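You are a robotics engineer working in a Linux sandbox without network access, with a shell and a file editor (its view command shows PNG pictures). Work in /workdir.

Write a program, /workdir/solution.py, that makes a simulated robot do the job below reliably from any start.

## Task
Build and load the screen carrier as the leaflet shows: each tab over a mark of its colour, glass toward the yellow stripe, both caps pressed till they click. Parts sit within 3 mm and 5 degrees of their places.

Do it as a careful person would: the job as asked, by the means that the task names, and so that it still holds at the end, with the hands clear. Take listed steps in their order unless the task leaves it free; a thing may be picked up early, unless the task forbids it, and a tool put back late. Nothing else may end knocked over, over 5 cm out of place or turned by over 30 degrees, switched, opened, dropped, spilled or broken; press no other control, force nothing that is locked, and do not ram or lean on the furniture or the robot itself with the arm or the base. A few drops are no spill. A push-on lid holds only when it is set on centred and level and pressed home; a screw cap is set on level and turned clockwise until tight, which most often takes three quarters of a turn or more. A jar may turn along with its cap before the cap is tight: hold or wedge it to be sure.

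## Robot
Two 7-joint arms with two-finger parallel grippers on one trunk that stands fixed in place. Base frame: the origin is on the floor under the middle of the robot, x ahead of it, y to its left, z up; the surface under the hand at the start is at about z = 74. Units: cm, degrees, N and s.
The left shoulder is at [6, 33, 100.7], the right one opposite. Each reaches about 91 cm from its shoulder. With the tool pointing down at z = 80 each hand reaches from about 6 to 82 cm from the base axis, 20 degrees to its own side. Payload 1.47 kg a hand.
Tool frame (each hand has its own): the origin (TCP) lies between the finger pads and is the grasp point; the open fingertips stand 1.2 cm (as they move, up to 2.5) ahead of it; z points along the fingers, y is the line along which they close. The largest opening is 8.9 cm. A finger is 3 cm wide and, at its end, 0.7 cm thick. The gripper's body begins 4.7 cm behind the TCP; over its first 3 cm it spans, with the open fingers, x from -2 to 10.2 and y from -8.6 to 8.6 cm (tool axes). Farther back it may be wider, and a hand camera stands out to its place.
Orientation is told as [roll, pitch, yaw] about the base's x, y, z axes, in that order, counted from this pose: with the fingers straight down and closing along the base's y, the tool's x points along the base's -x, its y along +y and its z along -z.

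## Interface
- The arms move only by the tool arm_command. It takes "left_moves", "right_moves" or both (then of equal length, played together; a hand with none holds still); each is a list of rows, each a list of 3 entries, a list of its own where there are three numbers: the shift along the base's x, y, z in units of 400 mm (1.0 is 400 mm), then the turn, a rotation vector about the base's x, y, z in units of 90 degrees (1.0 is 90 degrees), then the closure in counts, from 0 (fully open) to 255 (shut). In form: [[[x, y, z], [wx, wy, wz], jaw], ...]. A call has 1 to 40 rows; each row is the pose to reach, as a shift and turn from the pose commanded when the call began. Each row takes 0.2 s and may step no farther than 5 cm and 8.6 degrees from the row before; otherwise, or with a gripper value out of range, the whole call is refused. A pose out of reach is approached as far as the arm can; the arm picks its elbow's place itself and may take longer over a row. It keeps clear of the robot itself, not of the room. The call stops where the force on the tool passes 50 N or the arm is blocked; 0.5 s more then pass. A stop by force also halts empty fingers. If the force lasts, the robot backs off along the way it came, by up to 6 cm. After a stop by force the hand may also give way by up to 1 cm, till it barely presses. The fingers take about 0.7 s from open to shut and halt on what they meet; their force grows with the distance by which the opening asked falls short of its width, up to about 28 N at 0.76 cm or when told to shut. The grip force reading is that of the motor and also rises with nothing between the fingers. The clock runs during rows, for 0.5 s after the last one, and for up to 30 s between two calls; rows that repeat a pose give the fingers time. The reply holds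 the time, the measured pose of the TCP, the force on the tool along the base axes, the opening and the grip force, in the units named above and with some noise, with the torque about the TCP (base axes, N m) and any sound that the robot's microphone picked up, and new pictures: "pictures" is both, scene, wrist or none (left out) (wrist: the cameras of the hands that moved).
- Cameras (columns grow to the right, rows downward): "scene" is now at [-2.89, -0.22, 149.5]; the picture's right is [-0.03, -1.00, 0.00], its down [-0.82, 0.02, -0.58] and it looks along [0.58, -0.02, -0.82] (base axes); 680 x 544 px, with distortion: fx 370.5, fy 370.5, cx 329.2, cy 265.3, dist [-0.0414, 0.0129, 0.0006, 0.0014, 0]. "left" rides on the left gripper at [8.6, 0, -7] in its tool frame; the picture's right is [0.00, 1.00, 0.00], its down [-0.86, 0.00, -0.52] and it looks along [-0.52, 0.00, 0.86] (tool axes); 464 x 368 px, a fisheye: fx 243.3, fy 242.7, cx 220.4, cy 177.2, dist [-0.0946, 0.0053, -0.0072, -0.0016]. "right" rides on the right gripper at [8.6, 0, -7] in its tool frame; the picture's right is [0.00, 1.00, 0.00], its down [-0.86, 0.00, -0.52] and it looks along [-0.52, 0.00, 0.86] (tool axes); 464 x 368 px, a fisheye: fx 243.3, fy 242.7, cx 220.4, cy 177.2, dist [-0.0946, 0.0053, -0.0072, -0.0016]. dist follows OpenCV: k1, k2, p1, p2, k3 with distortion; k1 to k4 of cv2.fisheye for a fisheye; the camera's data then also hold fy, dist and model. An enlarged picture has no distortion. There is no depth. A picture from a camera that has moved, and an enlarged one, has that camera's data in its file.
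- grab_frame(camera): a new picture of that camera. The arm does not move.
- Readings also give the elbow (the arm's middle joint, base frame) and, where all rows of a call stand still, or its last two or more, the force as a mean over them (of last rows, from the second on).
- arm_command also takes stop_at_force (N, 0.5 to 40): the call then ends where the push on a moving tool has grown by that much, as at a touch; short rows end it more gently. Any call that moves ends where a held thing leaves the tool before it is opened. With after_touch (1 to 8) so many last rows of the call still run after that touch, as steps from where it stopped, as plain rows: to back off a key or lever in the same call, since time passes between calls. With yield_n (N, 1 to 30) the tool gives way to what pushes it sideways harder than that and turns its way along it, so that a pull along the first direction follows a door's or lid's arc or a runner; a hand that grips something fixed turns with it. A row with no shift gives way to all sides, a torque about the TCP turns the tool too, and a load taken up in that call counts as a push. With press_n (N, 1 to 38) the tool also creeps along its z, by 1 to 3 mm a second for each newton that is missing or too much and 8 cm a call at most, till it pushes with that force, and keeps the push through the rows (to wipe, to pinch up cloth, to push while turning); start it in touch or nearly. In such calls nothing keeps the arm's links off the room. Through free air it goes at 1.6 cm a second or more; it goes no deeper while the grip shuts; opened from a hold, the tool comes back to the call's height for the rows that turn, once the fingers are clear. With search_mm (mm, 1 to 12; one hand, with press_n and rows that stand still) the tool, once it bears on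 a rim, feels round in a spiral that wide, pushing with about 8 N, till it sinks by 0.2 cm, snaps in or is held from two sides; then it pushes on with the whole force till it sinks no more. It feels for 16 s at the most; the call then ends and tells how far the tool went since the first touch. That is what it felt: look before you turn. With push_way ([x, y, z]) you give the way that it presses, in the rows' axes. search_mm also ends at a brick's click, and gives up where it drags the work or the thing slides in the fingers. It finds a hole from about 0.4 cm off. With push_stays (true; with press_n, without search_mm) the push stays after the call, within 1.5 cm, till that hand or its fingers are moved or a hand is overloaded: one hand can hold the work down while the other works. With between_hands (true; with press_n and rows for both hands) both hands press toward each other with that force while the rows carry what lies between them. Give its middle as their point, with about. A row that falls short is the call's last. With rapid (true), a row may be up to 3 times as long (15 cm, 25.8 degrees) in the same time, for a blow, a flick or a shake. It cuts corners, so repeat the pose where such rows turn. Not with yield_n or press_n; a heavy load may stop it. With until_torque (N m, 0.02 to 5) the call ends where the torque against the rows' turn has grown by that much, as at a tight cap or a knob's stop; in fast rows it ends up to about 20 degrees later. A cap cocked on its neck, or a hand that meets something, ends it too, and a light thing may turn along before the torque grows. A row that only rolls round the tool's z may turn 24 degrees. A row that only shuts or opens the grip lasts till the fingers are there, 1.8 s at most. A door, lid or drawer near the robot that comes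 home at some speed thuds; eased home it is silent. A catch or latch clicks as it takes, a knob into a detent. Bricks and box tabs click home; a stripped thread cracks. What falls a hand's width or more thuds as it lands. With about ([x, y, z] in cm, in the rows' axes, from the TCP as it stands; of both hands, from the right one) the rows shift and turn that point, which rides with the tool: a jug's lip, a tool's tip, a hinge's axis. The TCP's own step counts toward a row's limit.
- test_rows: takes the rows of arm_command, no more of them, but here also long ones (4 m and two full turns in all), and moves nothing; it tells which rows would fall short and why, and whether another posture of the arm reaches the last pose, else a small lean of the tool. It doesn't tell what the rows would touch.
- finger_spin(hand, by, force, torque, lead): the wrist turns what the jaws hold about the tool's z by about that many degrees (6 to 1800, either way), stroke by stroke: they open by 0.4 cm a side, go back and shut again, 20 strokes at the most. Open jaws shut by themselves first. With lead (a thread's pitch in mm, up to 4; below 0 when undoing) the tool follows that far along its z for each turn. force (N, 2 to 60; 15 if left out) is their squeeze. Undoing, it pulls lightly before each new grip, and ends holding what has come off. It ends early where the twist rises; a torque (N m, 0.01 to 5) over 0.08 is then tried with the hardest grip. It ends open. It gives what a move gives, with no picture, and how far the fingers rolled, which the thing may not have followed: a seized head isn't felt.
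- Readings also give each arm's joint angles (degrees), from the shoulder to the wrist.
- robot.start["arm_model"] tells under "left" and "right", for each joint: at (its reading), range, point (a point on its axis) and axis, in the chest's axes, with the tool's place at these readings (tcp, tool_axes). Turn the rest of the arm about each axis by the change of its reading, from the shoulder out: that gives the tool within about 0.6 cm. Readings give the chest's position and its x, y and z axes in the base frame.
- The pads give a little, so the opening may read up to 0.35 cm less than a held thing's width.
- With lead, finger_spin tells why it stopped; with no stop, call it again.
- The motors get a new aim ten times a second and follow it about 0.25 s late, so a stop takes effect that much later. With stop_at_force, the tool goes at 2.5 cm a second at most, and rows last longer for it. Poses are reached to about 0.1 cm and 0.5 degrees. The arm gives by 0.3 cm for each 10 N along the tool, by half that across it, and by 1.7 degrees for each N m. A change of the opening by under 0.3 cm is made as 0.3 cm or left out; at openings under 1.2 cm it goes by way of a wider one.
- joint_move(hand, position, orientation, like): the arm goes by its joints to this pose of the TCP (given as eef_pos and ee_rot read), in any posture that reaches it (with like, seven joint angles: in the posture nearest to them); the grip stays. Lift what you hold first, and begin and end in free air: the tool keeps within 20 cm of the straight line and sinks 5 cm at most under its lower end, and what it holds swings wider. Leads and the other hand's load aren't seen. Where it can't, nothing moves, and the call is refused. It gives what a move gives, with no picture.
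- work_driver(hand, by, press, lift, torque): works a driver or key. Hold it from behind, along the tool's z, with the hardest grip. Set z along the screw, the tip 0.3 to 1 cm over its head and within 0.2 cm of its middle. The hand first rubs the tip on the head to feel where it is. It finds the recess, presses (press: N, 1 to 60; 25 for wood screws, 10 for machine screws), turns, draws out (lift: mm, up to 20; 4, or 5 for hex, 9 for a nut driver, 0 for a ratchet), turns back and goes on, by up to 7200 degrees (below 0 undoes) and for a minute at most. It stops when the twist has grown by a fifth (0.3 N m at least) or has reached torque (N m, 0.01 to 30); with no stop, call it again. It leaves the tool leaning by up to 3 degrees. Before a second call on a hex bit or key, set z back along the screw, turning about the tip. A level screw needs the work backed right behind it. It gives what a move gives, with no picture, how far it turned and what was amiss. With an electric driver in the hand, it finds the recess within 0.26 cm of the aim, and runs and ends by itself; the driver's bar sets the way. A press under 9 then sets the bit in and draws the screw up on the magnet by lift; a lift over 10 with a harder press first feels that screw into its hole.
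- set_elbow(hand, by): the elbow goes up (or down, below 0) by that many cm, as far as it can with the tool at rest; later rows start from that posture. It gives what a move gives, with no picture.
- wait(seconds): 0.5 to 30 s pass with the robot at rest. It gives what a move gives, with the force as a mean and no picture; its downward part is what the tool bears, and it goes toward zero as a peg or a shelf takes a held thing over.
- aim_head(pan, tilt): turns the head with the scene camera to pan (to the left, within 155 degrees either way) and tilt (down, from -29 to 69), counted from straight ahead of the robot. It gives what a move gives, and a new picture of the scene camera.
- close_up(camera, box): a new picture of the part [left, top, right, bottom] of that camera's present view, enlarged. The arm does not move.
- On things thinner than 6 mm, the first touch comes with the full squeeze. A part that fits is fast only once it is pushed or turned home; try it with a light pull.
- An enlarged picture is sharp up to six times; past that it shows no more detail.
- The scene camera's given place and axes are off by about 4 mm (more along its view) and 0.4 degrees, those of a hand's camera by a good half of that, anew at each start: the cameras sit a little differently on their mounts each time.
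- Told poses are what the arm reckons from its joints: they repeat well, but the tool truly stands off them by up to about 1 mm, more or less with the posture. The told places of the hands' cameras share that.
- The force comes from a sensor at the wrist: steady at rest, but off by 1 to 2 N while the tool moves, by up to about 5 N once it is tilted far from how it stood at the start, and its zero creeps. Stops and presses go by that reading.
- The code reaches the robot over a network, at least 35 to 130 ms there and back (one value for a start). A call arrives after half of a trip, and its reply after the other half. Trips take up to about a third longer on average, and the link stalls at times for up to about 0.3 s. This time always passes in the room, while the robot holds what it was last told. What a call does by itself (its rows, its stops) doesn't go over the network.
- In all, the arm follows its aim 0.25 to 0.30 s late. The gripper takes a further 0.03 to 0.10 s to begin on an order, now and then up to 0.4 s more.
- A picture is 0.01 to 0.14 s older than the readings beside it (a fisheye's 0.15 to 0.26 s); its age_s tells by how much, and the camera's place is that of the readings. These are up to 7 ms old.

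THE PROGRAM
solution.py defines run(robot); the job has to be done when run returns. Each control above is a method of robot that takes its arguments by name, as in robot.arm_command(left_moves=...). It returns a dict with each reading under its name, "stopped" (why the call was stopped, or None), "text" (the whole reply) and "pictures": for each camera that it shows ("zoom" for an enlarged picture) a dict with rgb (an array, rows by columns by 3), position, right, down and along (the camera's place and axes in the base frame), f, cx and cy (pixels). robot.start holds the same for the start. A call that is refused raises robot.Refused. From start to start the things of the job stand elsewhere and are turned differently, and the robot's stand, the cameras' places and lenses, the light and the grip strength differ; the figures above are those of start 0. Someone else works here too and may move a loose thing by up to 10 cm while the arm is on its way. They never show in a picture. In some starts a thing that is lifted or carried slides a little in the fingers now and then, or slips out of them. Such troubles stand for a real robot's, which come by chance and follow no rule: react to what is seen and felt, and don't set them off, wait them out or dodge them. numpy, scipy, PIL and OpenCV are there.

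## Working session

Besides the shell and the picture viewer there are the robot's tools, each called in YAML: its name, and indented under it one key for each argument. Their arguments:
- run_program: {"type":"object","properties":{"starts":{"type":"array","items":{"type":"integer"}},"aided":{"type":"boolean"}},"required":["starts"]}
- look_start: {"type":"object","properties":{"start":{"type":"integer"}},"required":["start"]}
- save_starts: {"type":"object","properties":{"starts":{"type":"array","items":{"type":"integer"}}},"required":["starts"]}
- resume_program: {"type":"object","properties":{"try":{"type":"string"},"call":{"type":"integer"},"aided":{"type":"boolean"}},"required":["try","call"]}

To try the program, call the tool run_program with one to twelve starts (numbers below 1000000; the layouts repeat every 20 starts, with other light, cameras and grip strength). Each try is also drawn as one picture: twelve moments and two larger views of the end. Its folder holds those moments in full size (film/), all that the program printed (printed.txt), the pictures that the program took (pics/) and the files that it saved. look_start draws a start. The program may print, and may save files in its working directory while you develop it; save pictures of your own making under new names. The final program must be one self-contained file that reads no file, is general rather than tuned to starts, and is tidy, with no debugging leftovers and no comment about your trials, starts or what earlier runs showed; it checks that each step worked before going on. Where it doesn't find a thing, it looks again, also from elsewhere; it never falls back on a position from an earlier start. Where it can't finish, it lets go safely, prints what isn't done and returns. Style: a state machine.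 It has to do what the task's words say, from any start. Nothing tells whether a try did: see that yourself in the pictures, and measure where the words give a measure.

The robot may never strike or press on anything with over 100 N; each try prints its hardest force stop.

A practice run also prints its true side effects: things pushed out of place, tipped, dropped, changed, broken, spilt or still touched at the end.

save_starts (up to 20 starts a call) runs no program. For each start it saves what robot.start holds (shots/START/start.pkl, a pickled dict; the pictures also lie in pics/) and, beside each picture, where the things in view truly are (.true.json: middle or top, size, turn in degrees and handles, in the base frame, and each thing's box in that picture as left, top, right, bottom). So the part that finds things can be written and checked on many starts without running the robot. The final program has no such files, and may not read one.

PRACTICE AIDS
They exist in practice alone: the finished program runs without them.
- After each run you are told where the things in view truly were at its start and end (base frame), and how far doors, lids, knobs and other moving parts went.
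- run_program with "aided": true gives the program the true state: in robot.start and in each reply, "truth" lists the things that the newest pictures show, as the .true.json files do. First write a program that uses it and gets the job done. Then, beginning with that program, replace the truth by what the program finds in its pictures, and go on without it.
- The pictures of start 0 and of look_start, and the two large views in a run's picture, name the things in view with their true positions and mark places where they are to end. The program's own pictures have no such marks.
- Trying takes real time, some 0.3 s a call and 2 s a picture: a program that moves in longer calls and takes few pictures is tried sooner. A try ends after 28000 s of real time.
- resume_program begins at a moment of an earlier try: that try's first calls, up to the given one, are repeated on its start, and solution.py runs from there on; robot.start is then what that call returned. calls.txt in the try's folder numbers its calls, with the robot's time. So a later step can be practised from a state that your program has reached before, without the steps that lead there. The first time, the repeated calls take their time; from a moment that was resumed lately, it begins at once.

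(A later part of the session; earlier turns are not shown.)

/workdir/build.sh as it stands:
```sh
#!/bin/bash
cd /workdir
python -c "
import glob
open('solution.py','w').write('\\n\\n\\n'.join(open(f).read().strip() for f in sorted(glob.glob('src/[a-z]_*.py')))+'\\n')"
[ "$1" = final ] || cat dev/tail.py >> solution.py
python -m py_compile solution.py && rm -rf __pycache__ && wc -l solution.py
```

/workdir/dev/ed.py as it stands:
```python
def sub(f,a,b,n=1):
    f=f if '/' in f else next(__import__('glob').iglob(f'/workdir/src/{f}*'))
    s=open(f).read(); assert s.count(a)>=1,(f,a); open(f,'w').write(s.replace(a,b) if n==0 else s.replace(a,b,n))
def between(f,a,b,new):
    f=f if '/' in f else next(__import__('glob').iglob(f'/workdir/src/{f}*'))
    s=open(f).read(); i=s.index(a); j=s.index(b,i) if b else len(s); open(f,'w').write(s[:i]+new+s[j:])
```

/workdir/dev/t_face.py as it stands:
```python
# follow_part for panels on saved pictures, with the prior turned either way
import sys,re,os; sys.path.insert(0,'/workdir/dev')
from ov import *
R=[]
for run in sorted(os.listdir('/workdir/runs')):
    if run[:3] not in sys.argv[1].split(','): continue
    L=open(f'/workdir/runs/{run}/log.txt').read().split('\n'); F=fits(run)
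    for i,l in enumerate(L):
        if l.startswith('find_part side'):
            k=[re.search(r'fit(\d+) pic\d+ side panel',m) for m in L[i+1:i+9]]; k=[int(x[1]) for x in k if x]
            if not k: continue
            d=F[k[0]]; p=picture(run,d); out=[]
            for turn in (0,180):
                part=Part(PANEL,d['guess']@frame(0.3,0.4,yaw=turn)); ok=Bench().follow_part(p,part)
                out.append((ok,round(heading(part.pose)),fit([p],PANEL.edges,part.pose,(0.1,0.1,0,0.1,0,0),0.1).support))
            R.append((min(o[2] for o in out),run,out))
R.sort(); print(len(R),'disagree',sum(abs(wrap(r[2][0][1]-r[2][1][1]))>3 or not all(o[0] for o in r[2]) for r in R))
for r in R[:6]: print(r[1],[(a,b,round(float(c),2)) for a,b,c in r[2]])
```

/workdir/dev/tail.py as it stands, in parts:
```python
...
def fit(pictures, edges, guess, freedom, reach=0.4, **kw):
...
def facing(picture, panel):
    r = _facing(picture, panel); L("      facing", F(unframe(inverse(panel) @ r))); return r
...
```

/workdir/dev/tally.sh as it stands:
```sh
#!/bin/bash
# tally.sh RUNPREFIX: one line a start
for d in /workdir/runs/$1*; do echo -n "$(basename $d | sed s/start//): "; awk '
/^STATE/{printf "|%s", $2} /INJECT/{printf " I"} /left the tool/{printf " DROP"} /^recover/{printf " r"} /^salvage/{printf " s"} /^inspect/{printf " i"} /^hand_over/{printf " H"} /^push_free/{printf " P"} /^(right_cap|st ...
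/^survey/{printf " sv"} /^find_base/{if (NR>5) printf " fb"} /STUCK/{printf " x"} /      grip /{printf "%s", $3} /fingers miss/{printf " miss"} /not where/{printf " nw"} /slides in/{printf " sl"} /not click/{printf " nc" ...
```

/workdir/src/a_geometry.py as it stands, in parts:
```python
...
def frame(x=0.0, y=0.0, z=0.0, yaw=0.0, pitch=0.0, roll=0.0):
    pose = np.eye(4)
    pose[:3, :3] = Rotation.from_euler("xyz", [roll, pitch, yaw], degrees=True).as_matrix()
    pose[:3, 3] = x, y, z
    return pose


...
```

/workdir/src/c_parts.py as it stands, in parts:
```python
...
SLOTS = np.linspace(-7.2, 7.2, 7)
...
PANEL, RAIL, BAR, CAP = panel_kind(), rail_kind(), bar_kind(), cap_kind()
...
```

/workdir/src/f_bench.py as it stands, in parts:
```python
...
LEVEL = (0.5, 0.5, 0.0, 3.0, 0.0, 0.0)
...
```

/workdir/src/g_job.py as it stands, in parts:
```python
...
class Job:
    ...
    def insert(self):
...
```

resume_program:
  try: "050_start1000"
  call: 40

```text
start 1000: the program ran to its end; ended at 190 s after 55 calls; force stops 0; side effects: none; picture: runs/051_start1000/film.png
truly, at the start (base frame, cm): carrier base middle [49.6, -5.1, 74.8], turned -83.0 degrees; ribbed side panel middle [45.8, 22.2, 77.8], turned -87.0 degrees; notched cross rail middle [46.2, 15.0, 77.3], turned 3.0 degrees; ribbed side panel middle [46.0, 18.5, 77.8], turned -87.0 degrees; notched cross rail middle [46.4, 11.2, 77.3], turned 3.0 degrees; keeper bar middle [54.6, 35.8, 74.5], turned 98.0 degrees; green-tabbed screen middle [52.2, -28.6, 78.9], turned -91.0 degrees; green-tabbed screen middle [43.5, -28.5, 78.9], turned -91.0 degrees; green-tabbed screen middle [58.0, -28.7, 78.9], turned 89.0 degrees; purple-tabbed screen middle [40.6, -28.5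, 79.0], turned -91.0 degrees; purple-tabbed screen middle [49.3, -28.6, 79.0], turned 89.0 degrees; red-tabbed screen middle [46.4, -28.5, 79.1], turned -91.0 degrees; red-tabbed screen middle [55.1, -28.6, 79.1], turned -91.0 degrees; locking cap middle [59.6, -42.6, 74.8], turned -136.0 degrees; locking cap middle [66.4, -28.7, 74.8], turned 134.0 degrees; slotted panel holder middle [46.1, 16.9, 74.7], turned -87.0 degrees
truly, at the end (base frame, cm): carrier base middle [49.5, -5.1, 74.8], turned -83.0 degrees; ribbed side panel middle [50.6, -13.1, 77.9], turned 97.0 degrees; notched cross rail middle [46.2, 14.9, 77.3], turned 3.0 degrees; ribbed side panel middle [48.6, 2.9, 77.9], turned -83.0 degrees; notched cross rail middle [46.4, 11.1, 77.3], turned 3.0 degrees; keeper bar middle [54.6, 35.8, 74.5], turned 98.0 degrees; green-tabbed screen middle [52.2, -28.6, 78.9], turned -91.0 degrees; green-tabbed screen middle [43.5, -28.5, 78.9], turned -91.0 degrees; green-tabbed screen middle [58.0, -28.7, 78.9], turned 89.0 degrees; purple-tabbed screen middle [40.6, -28.5, 79.0], turned -91.0 degrees; purple-tabbed screen middle [49.3, -28.6, 79.0], turned 89.0 degrees; red-tabbed screen middle [46.4, -28.5, 79.1], turned -91.0 degrees; red-tabbed screen middle [55.1, -28.6, 79.1], turned -91.0 degrees; locking cap middle [59.6, -42.6, 74.8], turned -136.0 degrees; locking cap middle [66.4, -28.7, 74.8], turned 134.0 degrees; slotted screen holder middle [49.3, -28.6, 75.1], turned -91.0 degrees
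```

```bash
cd /workdir && cat > /tmp/e11.py <<'EOF'
import sys; sys.path.insert(0,'/workdir/dev')
from ed import *
between('f_bench','def facing','def see_load','''def facing(picture, panel):
    """The exact pose of a standing panel, which looks much the same when turned round or moved on by a rib."""
    for shifts in ((0.0, -0.3, 0.3, -0.6, 0.6), SLOTS[2:5]):
        guesses = [panel @ frame(x=along, yaw=turn) for along in shifts for turn in (0, 180)]
        sights = [fit([picture], PANEL.edges, guess, LEVEL, 0.3) for guess in guesses]
        panel = max(sights, key=lambda sight: sight.support).pose
    return panel


''')
EOF
python /tmp/e11.py; python dev/t_face.py 043,044,050,041; dev/tally.sh 051; grep -v "^    #" runs/051_start1000/log.txt | head -30 | cut -c1-150;  sed -n '/^STATE 0/,/^recover/p' runs/050_start1000/log.txt | cut -c1-150
```

```text
78 disagree 0
041_start91 [(True, -178, 0.92), (True, -178, 0.92)]
044_start111 [(True, -178, 0.94), (True, -178, 0.94)]
043_start101 [(True, -176, 0.95), (True, -176, 0.95)]
043_start109 [(True, 175, 0.95), (True, 175, 0.95)]
044_start114 [(True, 178, 0.95), (True, 178, 0.95)]
044_start108 [(True, 165, 0.96), (True, 165, 0.96)]
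051_1000: |0 DROP r sc1.9 i|2
drops []
STATE 0 call 40
choose side panel step 0
      plan left 0.0 [0.0 0.0 -0.7 0.0 0.0 0.0] [0.0 0.0 -0.7 0.0 0.0 0.0]
find_part side panel step 0
      search pic42 side panel 0.2s 1.04[46.0 18.3 -177.0]
      fit1 pic42 side panel sup 0.99 of 120 moved [0.04 -0.04 0.00 -0.18 0.00 0.00] at [45.96 18.34 81.10 -177.18] 
      facing [-0.00 -0.00 0.00 -0.00 0.00 0.00]
grasp side panel step 0
align side panel step 0
recover side panel step 0
      locate case1 sup 0.66 of 802 at [46.1 18.3 81.1 -177.1 -0.0 -2.2] None
!! AGAIN the side panel cannot be taken up again
salvage side panel step 0
      grip left c1.9 span 1.1 ov 0.0 tip [0.0 0.0 -1.3] dir [0.0 0.0 -1.0] at [46.05 18.40 81.80] [0.0 0.0 -1.0]
      shove ways [0 0 9] [-0 -0 5] [4 0 8] [-4 0 8]
inspect side panel step 0
      hand1 0.89/219 0.70/162 0.68/236 0.87/127 moved [0.2 -0.1 0.4 0.3 -0.3 -0.7]
      hand2 0.69/162 0.21/243 0.71/127 0.36/243 moved [-0.0 0.0 0.5 0.1 -0.3 0.3]
      in hand [-0.1 0.0 0.7 0.0 0.3 -0.0] truth None None -> align
align side panel step 0
      load moved [-0.08 0.05 0.08 -0.14 0.21 0.00] 
      fit2 pic72 group sup 0.99 of 189 moved [-0.11 -0.22 0.00 -0.11 0.00 0.00] at [49.55 -5.18 74.00 6.81] 
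insert side panel step 0
      short ok
release side panel step 0
check side panel step 0
      fit3 pic78 group sup 0.96 of 277 moved [-0.07 0.05 0.00 0.02 0.00 0.00] at [49.48 -5.14 74.00 6.82] 
      panel sup 0.97 of 68 off [-0.06 0.60] 
      fit4 pic78 side panel sup 0.97 of 68 moved [-0.00 0.00 -0.01 -0.01 -0.29 0.00] at [48.62 2.57 81.12 -173.17] 
STATE 0 call 40
choose side panel step 0
      plan left 0.0 [0.0 0.0 -0.7 0.0 0.0 0.0] [0.0 0.0 -0.7 0.0 0.0 0.0]
find_part side panel step 0
    #41 t82 l n18 [45.48 18.28 89.17] [-0.1 0.0 179.9] F [-0.2 0.2 -0.1] M [-0.04 -0.03 0.01] o 8.88 J[34 -4 -14 134 -1 49 21]    
      search pic42 side panel 0.2s 1.04[46.0 18.3 -177.0]
      fit15 pic42 side panel sup 0.99 of 120 moved [0.05 -0.06 0.00 -0.17 0.00 0.00] at [45.95 18.36 81.10 -177.17] 
      search pic42 side panel 0.2s 1.04[46.0 18.4 3.0]
      fit16 pic42 side panel sup 0.74 of 68 moved [-0.05 -0.00 0.00 -0.15 0.00 0.00] at [45.95 18.39 81.10 2.85] 
grasp side panel step 0
    #43 t84 l n2 [45.48 18.28 89.18] [-0.1 0.0 179.9] F [-0.2 0.2 -0.1] M [-0.04 -0.03 0.00] o 2.28     
    #44 t85 l n4 [45.90 18.37 84.58] [-0.2 -0.1 -177.2] F [-0.1 0.3 -0.1] M [-0.04 -0.02 0.01] o 2.28     
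    #45 t88 l n9 [45.93 18.31 80.42] [-0.2 -0.1 -177.2] F [-0.1 0.2 -0.2] M [-0.03 -0.01 0.01] o 2.28   {'stop_at_force': 6.0}  
    #46 t89 l n2 [45.93 18.36 80.42] [-0.4 -0.1 -177.2] F [0.5 2.0 0.0] M [0.06 0.11 0.06] o 1.08     
    #47 t90 l n3 [45.93 18.33 82.41] [-0.1 -0.1 -177.3] F [0.0 0.2 -1.5] M [-0.03 0.00 0.00] o 1.08     
align side panel step 0
    #48 t92 l n15 [45.95 18.39 90.70] [-0.1 0.0 -177.3] F [0.1 0.3 -0.2] M [-0.05 0.02 0.01] o 0.0 J[33 -4 -12 132 -1 52 24]   row 4 (left hand): the 
recover side panel step 0
```

```bash
cd /workdir && awk 'length>120 {print FILENAME": "FNR}' src/*.py; ./build.sh && wc -l solution.py && cat dev/tail.py | head -120 && cat dev/tally.sh
```

```text
2781 solution.py
2781 solution.py

STATES_DEV = "find_base calibrate survey choose find_part find_screen grasp align insert secure release check finish slide_base slide_holder arrange recover drag_holder press_top inspect salvage hand_over stand_cap push_free".split()

# ======================= development logging
import sys as _sys, time as _time, os as _os, pickle as _pickle
_LOG = open("log.txt", "w")
_S = {"n": 0, "pic": 0, "job": None, "truth": None, "k": 0}
def L(*a):
    _LOG.write(" ".join(str(x) for x in a) + "\n"); _LOG.flush()
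def F(v, n=2):
    return "[" + " ".join(f"{x:.{n}f}" for x in np.ravel(v)) + "]"
_call = Link.call
def call(self, control, **a):
    try: r = _call(self, control, **a)
    except self.robot.Refused as e:
        L("    REFUSED", control, str(e)[:300]); raise
    _S["n"] += 1
    if r.get("pictures"): _S["pic"] = _S["n"]
    hand = next((h for h in SHOULDERS if f"{h}_moves" in a), None)
    if hand:
        g = lambda k: r[f"{hand}_{k}"]
        extra = {k: v for k, v in a.items() if not k.endswith("_moves")}
        snd = [l for l in r["text"].split("\n") if any(w in l.lower() for w in ("sound", "click", "thud", "heard", "micro", "search", "felt", "touch", "sank"))]
        L(f"    #{_S['n']} t{r['time']:.0f} {hand[0]} n{len(a[hand+'_moves'])}", F(g("eef_pos")), F(g("ee_rot"), 1), "F", F(g("wrist_force"), 1), "M", F(g("moment")), "o", g("opening"), ("J" + F(g("joint angles"), 0)) if len(a[hand+'_moves']) > 9 or "out of reach" in r["text"] else "", "OOR" * ("out of reach" in r["text"]), extra or "", (r["stopped"] or "").replace("stopped in ","").replace("the force on the tool","force")[:70], snd or "")
    elif control not in ("grab_frame", "close_up"):
        L(f"    #{_S['n']} {control}", a, r.get("stopped") or "", *([f"t{r['time']:.0f}", F(r[a['hand']+'_eef_pos']), "J" + F(r[a['hand']+'_joint angles'], 0)] if "hand" in a else []))
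    if r.get("pictures") and r.get("truth"):
        _S["truth"] = r["truth"]; _S.setdefault("all", {})[_S["n"]] = r["truth"]
        j = _S["job"]
        if j is not None and j.load:
            k = j.seat.kind; p = j.arm.pose @ j.load.pose
            t = truth_near(k, p)
            if t: L("      held truth: rel", F(t[0]), "yaw", f"{t[1]:.1f}", "tilt", t[2], f"own {np.degrees(np.arccos(np.clip(p[2,2],-1,1))):.0f}")
    return r
Link.call = call
_NAMES = {"base": ("carrier base", 90, -0.8), "side panel": ("ribbed", 270, 3.3), "cross rail": ("notched", 0, 0.7), "keeper bar": ("keeper", 90, 0.5), "cap": ("cap", 0, 0.85), "screen holder": ("screen holder", 0, -1.1)}
for _c, _h in TAB_HEIGHTS.items(): _NAMES[f"{_c} screen"] = (_c, 180, (7.4 - _h) / 2)
def truth_near(kind, pose):
    name, dyaw, dz = _NAMES[kind.name]
    c = carry(pose, (0, 0, -dz))
    T = [t for t in _S["truth"] or [] if name in t["name"]]
    if not T: return None
    t = min(T, key=lambda t: np.linalg.norm(t["centre"] - c))
    return pose[:3, :3].T @ (t["centre"] - c), (t["yaw"] + dyaw - heading(pose) + 90) % 180 - 90, t["tilt"]
_KINDS = [BASE, HOLDER, PANEL, RAIL, BAR, CAP, *SCREENS.values()]
_fit = fit
def fit(pictures, edges, guess, freedom, reach=0.4, **kw):
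    picture = pictures[0]
    r = _fit(pictures, edges, guess, freedom, reach, **kw)
    if _S.get("quiet"): return r
    kind = next((k for k in _KINDS if k.edges is edges or k.__dict__.get('contour') is edges), None)
    t = kind and truth_near(kind, r.pose)
    _S["k"] += 1
    L(f"      fit{_S['k']} pic{_S['pic']} {kind.name if kind else 'group'} sup {r.support:.2f} of {r.visible} moved", F(unframe(inverse(guess) @ r.pose)), "at", F(unframe(r.pose)[:4]), f"truth {F(t[0])} {t[1]:.1f} tilt {t[2]}" if t else "")
    _pickle.dump(dict(pic=_S["pic"], cam=picture.pose, focal=picture.focal, centre=picture.centre, fisheye=picture.fisheye, blockers=list(picture.blockers), edges=edges, guess=guess, pose=r.pose, freedom=freedom, reach=reach, shape=picture.rgb.shape), _FITS); _FITS.flush()
    return r
_FITS = open("fits.pkl", "wb")
_see_load = see_load
def see_load(picture, kind, tool, held):
    _S["quiet"] = True; r = _see_load(picture, kind, tool, held); _S["quiet"] = False
    t = truth_near(kind, tool @ r)
    L("      load moved", F(unframe(inverse(held) @ r)), f"truth {F(t[0])} {t[1]:.1f} tilt {t[2]}" if t else "")
    return r
_see_panel = Bench.see_panel
def see_panel(self, picture, seat):
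    _S["quiet"] = True; r = _see_panel(self, picture, seat); _S["quiet"] = False
    t = truth_near(PANEL, r.pose)
    L(f"      panel sup {r.support:.2f} of {r.visible} off", F(unframe(inverse(self.base @ seat.pose) @ r.pose)[:2]), f"truth {F(t[0])} tilt {t[2]}" if t else "")
    return r
Bench.see_panel = see_panel
_search = search
def search(picture, patches, centre, *a, **kw):
    t0 = _time.process_time()
    r = _search(picture, patches, centre, *a, **kw)
    kind = next((k for k in _KINDS if k.patches is patches), None)
    L(f"      search pic{_S['pic']} {kind.name if kind else 'group'} {_time.process_time()-t0:.1f}s", *[f"{s:.2f}{F(unframe(p)[[0,1,3]],1)}" for s, p in r])
    return r
def _wrap_state(name):
    f = getattr(Job, name)
    def g(self):
        _S["job"] = self
        L(name, self.bench.todo[0].kind.name if self.bench.todo else "", f"step {len(self.bench.built)}")
        r = f(self)
        if name == "choose" and self.plan is not None: L("      plan", self.plan.hand, f"{self.plan.cost:.1f}", F(unframe(self.plan.grip @ DOWN), 1), F(unframe(self.plan.seat_grip @ DOWN), 1))
        if name == "calibrate": L("      cameras", *[F(unframe(a.camera_correction)) for a in self.arms.values()], F(unframe(self.bench.base)))
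        if name == 'arrange': L('      slide', F(self.slide), 'drag', F(self.drag))
        if name == "inspect" and self.load:
            t = truth_near(self.load.kind, self.arm.pose @ self.load.pose); L("      in hand", F(unframe(inverse(self.load.pose) @ DOWN), 1), "truth", t and F(t[0]), t and f"{t[1]:.1f}", "->", r.__name__)
        if name == "insert": L("      short", "ok" if r.__name__ == "release" else "STUCK")
        return r
    g.__name__ = name; setattr(Job, name, g)
import inspect as _inspect
for _n in STATES_DEV:
    if hasattr(Job, _n): _wrap_state(_n)
_again = Job.again
def again(self, state, reason, *a, **k):
    L("!! AGAIN", reason)
    return _again(self, state, reason, *a, **k)
Job.again = again



def _quiet(f):
    def g(*a, **k):
        q = _S.get("quiet"); _S["quiet"] = True
        try: return f(*a, **k)
        finally: _S["quiet"] = q
    return g
_facing = _quiet(facing)
def facing(picture, panel):
    r = _facing(picture, panel); L("      facing", F(unframe(inverse(panel) @ r))); return r
_locate = _quiet(locate)
def locate(pictures, kind, expected, things, *a):
    r = _locate(pictures, kind, expected, things, *a)
    _S["case"] = _S.get("case", 0) + 1
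    j = _S["job"]; b = j.bench; P = lambda parts: [(p.kind.name, p.pose) for p in parts]
    _pickle.dump(dict(pictures=[_plain(p) for p in pictures], head=None, base=b.base, holder=b.holder, rack=b.rack, leaflet=b.leaflet, built=P(b.built), todo=P(b.todo),
                      loose=P([p for p in b.loose if p is not j.part]), part=P([j.part])[0], seat=P([j.seat])[0], last_seen=expected[0], found=r and r.pose,
                      truth={k: v for k, v in _S.get("all", {}).items() if k > _S["n"] - 40}), open(f"case{_S['case']}.pkl", "wb"))
    t = r and truth_near(kind, r.pose)
#!/bin/bash
# tally.sh RUNPREFIX: one line a start
for d in /workdir/runs/$1*; do echo -n "$(basename $d | sed s/start//): "; awk '
/^STATE/{printf "|%s", $2} /INJECT/{printf " I"} /left the tool/{printf " DROP"} /^recover/{printf " r"} /^salvage/{printf " s"} /^inspect/{printf " i"} /^hand_over/{printf " H"} /^push_free/{printf " P"} /^(right_cap|stand_cap)/{printf " U"}
/^survey/{printf " sv"} /^find_base/{if (NR>5) printf " fb"} /STUCK/{printf " x"} /      grip /{printf "%s", $3} /fingers miss/{printf " miss"} /not where/{printf " nw"} /slides in/{printf " sl"} /not click/{printf " nc"} /^GIVE/{printf " %s", $0} /^finish/{printf " DONE"}' $d/log.txt | sed 's/\(|[0-9]*\)\(|[0-9]*\)*\(|[0-9]*\)/\3/g'; echo; done
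```

run_program:
  starts: [1010,1011,1012,1013,1014,1015,1016,1017,1018,1019]
  aided: false

```text
start 1010: the program ran to its end; ended at 679 s after 344 calls; force stops 0; side effects: none; picture: runs/052_start1010/film.png
truly, at the start (base frame, cm): carrier base middle [68.7, 2.7, 74.8], turned -83.0 degrees; ribbed side panel middle [70.4, 29.5, 77.8], turned -91.0 degrees; notched cross rail middle [70.2, 22.2, 77.3], turned -1.0 degrees; ribbed side panel middle [70.3, 25.7, 77.8], turned -91.0 degrees; notched cross rail middle [70.2, 18.4, 77.3], turned -1.0 degrees; keeper bar middle [64.6, 41.9, 74.5], turned 95.0 degrees; green-tabbed screen middle [73.8, -22.2, 78.9], turned -82.0 degrees; green-tabbed screen middle [65.2, -23.4, 78.9], turned -82.0 degrees; green-tabbed screen middle [79.6, -21.4, 78.9], turned 98.0 degrees; purple-tabbed screen middle [62.3, -23.8, 79.0], turned -82.0 degrees; purple-tabbed screen middle [70.9, -22.6, 79.0], turned 98.0 degrees; red-tabbed screen middle [68.1, -23.0, 79.1], turned -82.0 degrees; red-tabbed screen middle [76.7, -21.8, 79.1], turned -82.0 degrees; locking cap middle [53.1, -20.0, 74.8], turned -131.0 degrees; locking cap middle [64.2, -45.6, 74.8], turned 26.0 degrees; slotted panel holder middle [70.3, 24.1, 74.7], turned -91.0 degrees
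truly, at the end (base frame, cm): carrier base middle [59.2, 2.0, 74.8], turned -83.0 degrees; ribbed side panel middle [58.2, 10.2, 77.9], turned -83.0 degrees; notched cross rail middle [49.9, 0.8, 82.6], turned 97.0 degrees; ribbed side panel middle [60.3, -6.3, 77.9], turned 97.0 degrees; notched cross rail middle [68.6, 3.2, 82.6], turned 97.0 degrees; keeper bar middle [59.3, 1.9, 83.7], turned -83.0 degrees; green-tabbed screen middle [54.5, 1.3, 79.9], turned -83.0 degrees; green-tabbed screen middle [56.9, 1.6, 79.9], turned -83.0 degrees; green-tabbed screen middle [52.1, 1.0, 79.9], turned -83.0 degrees; purple-tabbed screen middle [61.6, 2.2, 80.0], turned -83.0 degrees; purple-tabbed screen middle [59.2, 1.9, 80.0], turned -83.0 degrees; red-tabbed screen middle [64.0, 2.5, 80.1], turned -83.0 degrees; red-tabbed screen middle [66.4, 2.8, 80.1], turned -83.0 degrees; locking cap middle [68.6, 3.2, 85.1], turned 116.0 degrees; locking cap middle [49.9, 0.8, 85.1], turned 78.0 degrees
The carrier is built and loaded.

start 1011: the program ran to its end; ended at 901 s after 461 calls; force stops 0; side effects: none; picture: runs/052_start1011/film.png
truly, at the start (base frame, cm): carrier base middle [65.8, -4.4, 74.8], turned -74.0 degrees; ribbed side panel middle [68.8, 23.6, 77.8], turned -88.0 degrees; notched cross rail middle [69.0, 16.3, 77.3], turned 2.0 degrees; ribbed side panel middle [68.9, 19.8, 77.8], turned -88.0 degrees; notched cross rail middle [69.2, 12.5, 77.3], turned 2.0 degrees; keeper bar middle [60.3, 41.5, 74.5], turned -137.0 degrees; green-tabbed screen middle [73.9, -30.1, 78.9], turned -92.0 degrees; green-tabbed screen middle [65.2, -29.8, 78.9], turned -92.0 degrees; green-tabbed screen middle [79.7, -30.4, 78.9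], turned 88.0 degrees; purple-tabbed screen middle [62.3, -29.7, 79.0], turned -92.0 degrees; purple-tabbed screen middle [71.0, -30.0, 79.0], turned 88.0 degrees; red-tabbed screen middle [68.1, -29.9, 79.1], turned -92.0 degrees; red-tabbed screen middle [76.8, -30.3, 79.1], turned -92.0 degrees; locking cap middle [73.4, -45.0, 74.8], turned -8.0 degrees; locking cap middle [56.5, -32.9, 74.8], turned 32.0 degrees
truly, at the end (base frame, cm): carrier base middle [60.6, -5.1, 74.8], turned -75.0 degrees; ribbed side panel middle [62.9, -13.1, 77.9], turned 105.0 degrees; notched cross rail middle [69.7, -2.6, 82.6], turned -75.0 degrees; ribbed side panel middle [58.4, 2.9, 77.9], turned -74.0 degrees; notched cross rail middle [51.6, -7.7, 82.6], turned -75.0 degrees; keeper bar middle [60.7, -5.1, 83.7], turned 106.0 degrees; green-tabbed screen middle [56.1, -6.4, 79.9], turned -75.0 degrees; green-tabbed screen middle [58.3, -5.7, 79.9], turned -74.0 degrees; green-tabbed screen middle [53.8, -7.0, 79.9], turned -75.0 degrees; purple-tabbed screen middle [63.0, -4.4, 80.0], turned -75.0 degrees; purple-tabbed screen middle [60.7, -5.1, 80.0], turned -74.0 degrees; red-tabbed screen middle [65.3, -3.8, 80.1], turned -75.0 degrees; red-tabbed screen middle [67.6, -3.1, 80.1], turned -75.0 degrees; locking cap middle [69.7, -2.6, 85.1], turned 53.0 degrees; locking cap middle [51.6, -7.7, 85.1], turned -43.0 degrees
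The carrier is built and loaded.

start 1012: the program ran to its end; ended at 747 s after 362 calls; force stops 0; side effects: none; picture: runs/052_start1012/film.png
truly, at the start (base frame, cm): carrier base middle [65.4, 11.5, 74.8], turned 171.0 degrees; ribbed side panel middle [71.5, 41.5, 77.8], turned -92.0 degrees; notched cross rail middle [71.3, 34.2, 77.3], turned -2.0 degrees; ribbed side panel middle [71.4, 37.7, 77.8], turned -92.0 degrees; notched cross rail middle [71.2, 30.4, 77.3], turned -2.0 degrees; keeper bar middle [66.1, 56.9, 74.5], turned -31.0 degrees; green-tabbed screen middle [72.0, -15.6, 78.9], turned -99.0 degrees; green-tabbed screen middle [63.4, -14.2, 78.9], turned -99.0 degrees; green-tabbed screen middle [77.7, -16.5, 78.9], turned 81.0 degrees; purple-tabbed screen middle [60.5, -13.7, 79.0], turned -99.0 degrees; purple-tabbed screen middle [69.1, -15.1, 79.0], turned 81.0 degrees; red-tabbed screen middle [66.2, -14.7, 79.1], turned -99.0 degrees; red-tabbed screen middle [74.8, -16.0, 79.1], turned -99.0 degrees; locking cap middle [87.5, -15.6, 74.8], turned 68.0 degrees; locking cap middle [66.2, -29.4, 74.8], turned 106.0 degrees; slotted screen holder middle [69.1, -15.1, 75.1], turned -99.0 degrees
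truly, at the end (base frame, cm): carrier base middle [58.6, 11.6, 74.8], turned 171.0 degrees; ribbed side panel middle [66.9, 10.4, 77.9], turned 171.0 degrees; notched cross rail middle [57.2, 2.4, 82.6], turned -9.0 degrees; ribbed side panel middle [50.4, 13.0, 77.9], turned -9.0 degrees; notched cross rail middle [60.0, 21.0, 82.6], turned -9.0 degrees; keeper bar middle [58.7, 11.8, 83.7], turned -8.0 degrees; green-tabbed screen middle [59.7, 18.8, 79.9], turned 171.0 degrees; green-tabbed screen middle [59.3, 16.4, 79.9], turned 171.0 degrees; green-tabbed screen middle [59.0, 14.1, 79.9], turned 171.0 degrees; purple-tabbed screen middle [58.3, 9.3, 80.0], turned 171.0 degrees; purple-tabbed screen middle [58.6, 11.7, 80.0], turned 171.0 degrees; red-tabbed screen middle [57.9, 6.9, 80.1], turned 171.0 degrees; red-tabbed screen middle [57.5, 4.5, 80.1], turned 171.0 degrees; locking cap middle [60.0, 21.0, 85.1], turned 135.0 degrees; locking cap middle [57.2, 2.4, 85.1], turned -58.0 degrees
The carrier is built and loaded.

start 1013: the program ran to its end; ended at 584 s after 312 calls; force stops 0; side effects: none; picture: runs/052_start1013/film.png
truly, at the start (base frame, cm): carrier base middle [49.3, -4.8, 74.8], turned 179.0 degrees; ribbed side panel middle [44.8, 24.7, 77.8], turned -77.0 degrees; notched cross rail middle [46.4, 17.6, 77.3], turned 13.0 degrees; ribbed side panel middle [45.6, 21.0, 77.8], turned -77.0 degrees; notched cross rail middle [47.2, 13.9, 77.3], turned 13.0 degrees; keeper bar middle [44.4, 40.3, 74.5], turned -87.0 degrees; green-tabbed screen middle [43.2, -29.7, 78.9], turned -98.0 degrees; green-tabbed screen middle [34.6, -28.5, 78.9], turned -98.0 degrees; green-tabbed screen middle [49.0,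 -30.4, 78.9], turned 82.0 degrees; purple-tabbed screen middle [31.7, -28.1, 79.0], turned -98.0 degrees; purple-tabbed screen middle [40.3, -29.3, 79.0], turned 82.0 degrees; red-tabbed screen middle [37.5, -28.9, 79.1], turned -98.0 degrees; red-tabbed screen middle [46.1, -30.0, 79.1], turned -98.0 degrees; locking cap middle [66.5, -29.7, 74.8], turned -114.0 degrees; locking cap middle [46.5, -44.8, 74.8], turned -86.0 degrees; slotted screen holder middle [40.3, -29.3, 75.1], turned -98.0 degrees
truly, at the end (base frame, cm): carrier base middle [49.3, -4.8, 74.8], turned 179.0 degrees; ribbed side panel middle [41.0, -4.6, 77.9], turned -1.0 degrees; notched cross rail middle [49.2, -14.2, 82.6], turned -1.0 degrees; ribbed side panel middle [57.7, -4.8, 77.9], turned 179.0 degrees; notched cross rail middle [49.4, 4.7, 82.6], turned -1.0 degrees; keeper bar middle [49.3, -4.7, 83.7], turned 0.0 degrees; green-tabbed screen middle [49.4, 0.0, 79.9], turned 180.0 degrees; green-tabbed screen middle [49.4, -2.4, 79.9], turned 180.0 degrees; green-tabbed screen middle [49.4, 2.4, 79.9], turned 179.0 degrees; purple-tabbed screen middle [49.4, -4.7, 80.0], turned 179.0 degrees; purple-tabbed screen middle [49.3, -7.1, 80.0], turned 179.0 degrees; red-tabbed screen middle [49.3, -9.5, 80.1], turned 179.0 degrees; red-tabbed screen middle [49.3, -12.0, 80.1], turned 179.0 degrees; locking cap middle [49.2, -14.2, 85.1], turned 96.0 degrees; locking cap middle [49.4, 4.7, 85.1], turned -59.0 degrees; slotted screen holder middle [40.4, -29.3, 75.1], turned -98.0 degrees
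The carrier is built and loaded.

start 1014: the program ran to its end; ended at 620 s after 311 calls; force stops 0; side effects: none; picture: runs/052_start1014/film.png
truly, at the start (base frame, cm): carrier base middle [65.8, -2.2, 74.8], turned -85.0 degrees; ribbed side panel middle [66.2, 27.2, 77.8], turned -91.0 degrees; notched cross rail middle [66.0, 19.9, 77.3], turned -1.0 degrees; ribbed side panel middle [66.1, 23.4, 77.8], turned -91.0 degrees; notched cross rail middle [65.9, 16.1, 77.3], turned -1.0 degrees; keeper bar middle [59.9, 43.4, 74.5], turned -98.0 degrees; green-tabbed screen middle [68.2, -26.8, 78.9], turned -83.0 degrees; green-tabbed screen middle [59.6, -27.9, 78.9], turned -83.0 degrees; green-tabbed screen middle [74.0, -26.2, 78.9], turned 97.0 degrees; purple-tabbed screen middle [56.7, -28.2, 79.0], turned -83.0 degrees; purple-tabbed screen middle [65.3, -27.2, 79.0], turned 97.0 degrees; red-tabbed screen middle [62.5, -27.5, 79.1], turned -83.0 degrees; red-tabbed screen middle [71.1, -26.5, 79.1], turned -83.0 degrees; locking cap middle [64.8, -44.7, 74.8], turned -76.0 degrees; locking cap middle [55.7, -42.3, 74.8], turned 50.0 degrees; slotted panel holder middle [66.1, 21.8, 74.7], turned -91.0 degrees
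truly, at the end (base frame, cm): carrier base middle [58.0, -3.3, 74.8], turned -85.0 degrees; ribbed side panel middle [57.2, 5.0, 77.9], turned -85.0 degrees; notched cross rail middle [67.4, -2.4, 82.6], turned 95.0 degrees; ribbed side panel middle [58.8, -11.6, 77.9], turned 95.0 degrees; notched cross rail middle [48.7, -4.2, 82.6], turned -85.0 degrees; keeper bar middle [58.0, -3.4, 83.7], turned 96.0 degrees; green-tabbed screen middle [53.2, -3.7, 79.9], turned -85.0 degrees; green-tabbed screen middle [55.6, -3.5, 79.9], turned -85.0 degrees; green-tabbed screen middle [50.8, -4.0, 79.9], turned -85.0 degrees; purple-tabbed screen middle [60.3, -3.1, 80.0], turned -85.0 degrees; purple-tabbed screen middle [58.0, -3.3, 80.0], turned -85.0 degrees; red-tabbed screen middle [62.7, -2.8, 80.1], turned -85.0 degrees; red-tabbed screen middle [65.1, -2.6, 80.1], turned -85.0 degrees; locking cap middle [48.7, -4.2, 85.1], turned -41.0 degrees; locking cap middle [67.4, -2.4, 85.1], turned 85.0 degrees
The carrier is built and loaded.

start 1015: the program ran to its end; ended at 613 s after 341 calls; force stops 0; side effects: none; picture: runs/052_start1015/film.png
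truly, at the start (base frame, cm): carrier base middle [58.6, 4.9, 74.8], turned -92.0 degrees; ribbed side panel middle [56.0, 32.0, 77.8], turned -96.0 degrees; notched cross rail middle [55.2, 24.7, 77.3], turned -6.0 degrees; ribbed side panel middle [55.5, 28.2, 77.8], turned -96.0 degrees; notched cross rail middle [54.8, 21.0, 77.3], turned -6.0 degrees; keeper bar middle [67.4, 49.2, 74.5], turned -1.0 degrees; green-tabbed screen middle [60.0, -19.4, 78.9], turned -103.0 degrees; green-tabbed screen middle [51.6, -17.4, 78.9], turned -103.0 degrees; green-tabbed screen middle [65.7, -20.7, 78.9], turned 77.0 degrees; purple-tabbed screen middle [48.8, -16.7, 79.0], turned -103.0 degrees; purple-tabbed screen middle [57.2, -18.7, 79.0], turned 77.0 degrees; red-tabbed screen middle [54.4, -18.0, 79.1], turned -103.0 degrees; red-tabbed screen middle [62.9, -20.0, 79.1], turned -103.0 degrees; locking cap middle [76.7, -27.2, 74.8], turned 138.0 degrees; locking cap middle [74.8, -35.4, 74.8], turned 163.0 degrees; slotted panel holder middle [55.4, 26.6, 74.7], turned -96.0 degrees
truly, at the end (base frame, cm): carrier base middle [58.6, 4.9, 74.8], turned -91.0 degrees; ribbed side panel middle [58.9, 13.3, 77.9], turned -91.0 degrees; notched cross rail middle [49.3, 5.1, 82.6], turned 89.0 degrees; ribbed side panel middle [58.5, -3.4, 77.9], turned 89.0 degrees; notched cross rail middle [68.1, 4.7, 82.6], turned 89.0 degrees; keeper bar middle [58.6, 4.9, 83.7], turned -91.0 degrees; green-tabbed screen middle [53.9, 5.1, 79.9], turned -91.0 degrees; green-tabbed screen middle [56.3, 5.0, 79.9], turned -91.0 degrees; green-tabbed screen middle [51.5, 5.1, 79.9], turned -91.0 degrees; purple-tabbed screen middle [61.1, 4.9, 80.0], turned -91.0 degrees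; purple-tabbed screen middle [58.6, 5.0, 80.0], turned -91.0 degrees; red-tabbed screen middle [63.5, 4.8, 80.1], turned -91.0 degrees; red-tabbed screen middle [65.9, 4.8, 80.1], turned -91.0 degrees; locking cap middle [68.1, 4.7, 85.1], turned -163.0 degrees; locking cap middle [49.3, 5.1, 85.1], turned -154.0 degrees
The carrier is built and loaded.

start 1016: the program ran to its end; ended at 630 s after 320 calls; force stops 0; side effects: none; picture: runs/052_start1016/film.png
truly, at the start (base frame, cm): carrier base middle [70.3, -6.6, 74.8], turned 93.0 degrees; ribbed side panel middle [62.5, 21.1, 77.8], turned -99.0 degrees; notched cross rail middle [61.4, 13.9, 77.3], turned -9.0 degrees; ribbed side panel middle [61.9, 17.3, 77.8], turned -99.0 degrees; notched cross rail middle [60.8, 10.1, 77.3], turned -9.0 degrees; keeper bar middle [73.6, 29.6, 74.5], turned 89.0 degrees; green-tabbed screen middle [63.9, -29.5, 78.9], turned -86.0 degrees; green-tabbed screen middle [55.3, -30.2, 78.9], turned -86.0 degrees; green-tabbed screen middle [69.7, -29.1, 78.9], turned 94.0 degrees; purple-tabbed screen middle [52.4, -30.4, 79.0], turned -86.0 degrees; purple-tabbed screen middle [61.1, -29.7, 79.0], turned 94.0 degrees; red-tabbed screen middle [58.2, -29.9, 79.1], turned -86.0 degrees; red-tabbed screen middle [66.8, -29.3, 79.1], turned -86.0 degrees; locking cap middle [70.9, -44.7, 74.8], turned 162.0 degrees; locking cap middle [91.5, -39.2, 74.8], turned 37.0 degrees; slotted screen holder middle [61.1, -29.7, 75.1], turned -86.0 degrees
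truly, at the end (base frame, cm): carrier base middle [58.8, -6.7, 74.8], turned 93.0 degrees; ribbed side panel middle [59.3, -15.1, 77.9], turned 93.0 degrees; notched cross rail middle [49.5, -7.2, 82.6], turned -87.0 degrees; ribbed side panel middle [58.4, 1.6, 77.9], turned -87.0 degrees; notched cross rail middle [68.3, -6.3, 82.6], turned 93.0 degrees; keeper bar middle [59.0, -6.7, 83.7], turned 93.0 degrees; green-tabbed screen middle [63.7, -6.6, 79.9], turned 93.0 degrees; green-tabbed screen middle [61.3, -6.7, 79.9], turned 93.0 degrees; green-tabbed screen middle [66.1, -6.4, 79.9], turned 93.0 degrees; purple-tabbed screen middle [56.5, -7.0, 80.0], turned 93.0 degrees; purple-tabbed screen middle [58.9, -6.8, 80.0], turned 93.0 degrees; red-tabbed screen middle [54.2, -7.1, 80.1], turned 93.0 degrees; red-tabbed screen middle [51.7, -7.2, 80.1], turned 93.0 degrees; locking cap middle [49.5, -7.2, 85.1], turned -54.0 degrees; locking cap middle [68.3, -6.3, 85.1], turned 76.0 degrees
The carrier is built and loaded.

start 1017: the program ran to its end; ended at 564 s after 299 calls; force stops 0; side effects: none; picture: runs/052_start1017/film.png
truly, at the start (base frame, cm): carrier base middle [49.1, 2.0, 74.8], turned 171.0 degrees; ribbed side panel middle [53.3, 32.9, 77.8], turned -90.0 degrees; notched cross rail middle [53.3, 25.6, 77.3], turned 0.0 degrees; ribbed side panel middle [53.3, 29.1, 77.8], turned -90.0 degrees; notched cross rail middle [53.3, 21.8, 77.3], turned 0.0 degrees; keeper bar middle [50.5, 42.8, 74.5], turned -113.0 degrees; green-tabbed screen middle [55.3, -23.6, 78.9], turned -93.0 degrees; green-tabbed screen middle [46.6, -23.1, 78.9], turned -93.0 degrees; green-tabbed screen middle [61.1, -23.9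, 78.9], turned 87.0 degrees; purple-tabbed screen middle [43.7, -22.9, 79.0], turned -93.0 degrees; purple-tabbed screen middle [52.4, -23.4, 79.0], turned 87.0 degrees; red-tabbed screen middle [49.5, -23.2, 79.1], turned -93.0 degrees; red-tabbed screen middle [58.2, -23.7, 79.1], turned -93.0 degrees; locking cap middle [64.4, -9.4, 74.8], turned -155.0 degrees; locking cap middle [41.4, -40.9, 74.8], turned 132.0 degrees; slotted screen holder middle [52.4, -23.4, 75.1], turned -93.0 degrees
truly, at the end (base frame, cm): carrier base middle [49.1, 2.0, 74.8], turned 171.0 degrees; ribbed side panel middle [57.3, 0.6, 77.9], turned 171.0 degrees; notched cross rail middle [47.6, -7.3, 82.6], turned -9.0 degrees; ribbed side panel middle [40.9, 3.3, 77.9], turned -9.0 degrees; notched cross rail middle [50.6, 11.2, 82.6], turned -9.0 degrees; keeper bar middle [49.2, 2.0, 83.7], turned -9.0 degrees; green-tabbed screen middle [49.8, 6.6, 79.9], turned 171.0 degrees; green-tabbed screen middle [49.4, 4.3, 79.9], turned 171.0 degrees; green-tabbed screen middle [50.2, 9.1, 79.9], turned 171.0 degrees; purple-tabbed screen middle [48.7, -0.4, 80.0], turned 171.0 degrees; purple-tabbed screen middle [49.1, 1.9, 80.0], turned 171.0 degrees; red-tabbed screen middle [48.3, -2.8, 80.1], turned 171.0 degrees; red-tabbed screen middle [47.9, -5.1, 80.1], turned 171.0 degrees; locking cap middle [47.6, -7.3, 85.1], turned -118.0 degrees; locking cap middle [50.6, 11.2, 85.1], turned -27.0 degrees; slotted panel holder middle [53.3, 27.5, 74.7], turned -90.0 degrees
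The carrier is built and loaded.

start 1018: the program ran to its end; ended at 631 s after 319 calls; force stops 0; side effects: none; picture: runs/052_start1018/film.png
truly, at the start (base frame, cm): carrier base middle [53.8, 10.0, 74.8], turned 89.0 degrees; ribbed side panel middle [60.0, 38.5, 77.8], turned -93.0 degrees; notched cross rail middle [59.6, 31.3, 77.3], turned -3.0 degrees; ribbed side panel middle [59.8, 34.7, 77.8], turned -93.0 degrees; notched cross rail middle [59.4, 27.5, 77.3], turned -3.0 degrees; keeper bar middle [54.9, 52.6, 74.5], turned 141.0 degrees; green-tabbed screen middle [63.2, -14.3, 78.9], turned -81.0 degrees; green-tabbed screen middle [54.6, -15.7, 78.9], turned -81.0 degrees; green-tabbed screen middle [68.9, -13.5, 78.9], turned 99.0 degrees; purple-tabbed screen middle [51.7, -16.1, 79.0], turned -81.0 degrees; purple-tabbed screen middle [60.3, -14.8, 79.0], turned 99.0 degrees; red-tabbed screen middle [57.5, -15.2, 79.1], turned -81.0 degrees; red-tabbed screen middle [66.1, -13.9, 79.1], turned -81.0 degrees; locking cap middle [44.7, -9.4, 74.8], turned -151.0 degrees; locking cap middle [56.6, -39.2, 74.8], turned 140.0 degrees; slotted panel holder middle [59.7, 33.2, 74.7], turned -93.0 degrees
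truly, at the end (base frame, cm): carrier base middle [53.8, 10.0, 74.8], turned 89.0 degrees; ribbed side panel middle [53.7, 1.7, 77.9], turned 89.0 degrees; notched cross rail middle [44.5, 10.3, 82.6], turned -91.0 degrees; ribbed side panel middle [54.1, 18.4, 77.9], turned -91.0 degrees; notched cross rail middle [63.3, 9.8, 82.6], turned -91.0 degrees; keeper bar middle [53.9, 9.9, 83.7], turned 89.0 degrees; green-tabbed screen middle [58.7, 9.8, 79.9], turned 89.0 degrees; green-tabbed screen middle [56.3, 9.9, 79.9], turned 89.0 degrees; green-tabbed screen middle [61.1, 9.8, 79.9], turned 89.0 degrees; purple-tabbed screen middle [51.5, 10.0, 80.0], turned 89.0 degrees; purple-tabbed screen middle [53.9, 9.9, 80.0], turned 89.0 degrees; red-tabbed screen middle [49.1, 10.0, 80.1], turned 89.0 degrees; red-tabbed screen middle [46.7, 10.1, 80.1], turned 89.0 degrees; locking cap middle [63.3, 9.8, 85.1], turned 28.0 degrees; locking cap middle [44.5, 10.3, 85.1], turned -86.0 degrees; slotted panel holder middle [59.7, 33.1, 74.7], turned -93.0 degrees
The carrier is built and loaded.

start 1019: the program ran to its end; ended at 556 s after 295 calls; force stops 0; side effects: none; picture: runs/052_start1019/film.png
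truly, at the start (base frame, cm): carrier base middle [53.8, -0.8, 74.8], turned 0.0 degrees; ribbed side panel middle [64.1, 28.9, 77.8], turned -98.0 degrees; notched cross rail middle [63.1, 21.7, 77.3], turned -8.0 degrees; ribbed side panel middle [63.6, 25.1, 77.8], turned -98.0 degrees; notched cross rail middle [62.5, 17.9, 77.3], turned -8.0 degrees; keeper bar middle [60.0, 42.3, 74.5], turned 84.0 degrees; green-tabbed screen middle [68.2, -24.1, 78.9], turned -89.0 degrees; green-tabbed screen middle [59.5, -24.3, 78.9], turned -89.0 degrees; green-tabbed screen middle [74.0, -24.0, 78.9], turned 91.0 degrees; purple-tabbed screen middle [56.6, -24.4, 79.0], turned -89.0 degrees; purple-tabbed screen middle [65.3, -24.2, 79.0], turned 91.0 degrees; red-tabbed screen middle [62.4, -24.3, 79.1], turned -89.0 degrees; red-tabbed screen middle [71.1, -24.1, 79.1], turned -89.0 degrees; locking cap middle [69.5, -42.7, 74.8], turned -49.0 degrees; locking cap middle [50.3, -37.2, 74.8], turned 39.0 degrees; slotted panel holder middle [63.3, 23.6, 74.7], turned -98.0 degrees
truly, at the end (base frame, cm): carrier base middle [53.8, -0.8, 74.8], turned 0.0 degrees; ribbed side panel middle [45.5, -0.7, 77.9], turned 0.0 degrees; notched cross rail middle [53.7, -10.1, 82.6], turned 0.0 degrees; ribbed side panel middle [62.1, -0.8, 77.9], turned 180.0 degrees; notched cross rail middle [53.8, 8.7, 82.6], turned 0.0 degrees; keeper bar middle [53.8, -0.7, 83.7], turned 0.0 degrees; green-tabbed screen middle [53.8, -5.6, 79.9], turned 0.0 degrees; green-tabbed screen middle [53.8, -3.1, 79.9], turned 0.0 degrees; green-tabbed screen middle [53.8, -7.9, 79.9], turned 0.0 degrees; purple-tabbed screen middle [53.9, 1.7, 80.0], turned 0.0 degrees; purple-tabbed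 screen middle [53.8, -0.7, 80.0], turned 0.0 degrees; red-tabbed screen middle [53.9, 4.1, 80.1], turned 0.0 degrees; red-tabbed screen middle [53.9, 6.5, 80.1], turned 0.0 degrees; locking cap middle [53.8, 8.7, 85.1], turned -5.0 degrees; locking cap middle [53.7, -10.1, 85.1], turned -112.0 degrees
The carrier is built and loaded.
```

```bash
cd /workdir && dev/tally.sh 052
```

```text
052_1010: |4 nw|12 miss|14 DONE
052_1011: |7 x x x i|8 x x x i|10 x x x i|13 nw miss miss miss r sc17.7 U r|14 DONE
052_1012: |0 sv|1 sl i|8 DROP r sc1.1 i|12 r|14 DONE
052_1013: |0 nw|10 x x|14 DONE
052_1014: |14 DONE
052_1015: |2 x|7 x x x i|14 DONE
052_1016: |13 miss nw sv|14 DONE
052_1017: |14 DONE
052_1018: |2 x|12 x|14 DONE
052_1019: |0 nw|14 DONE
```

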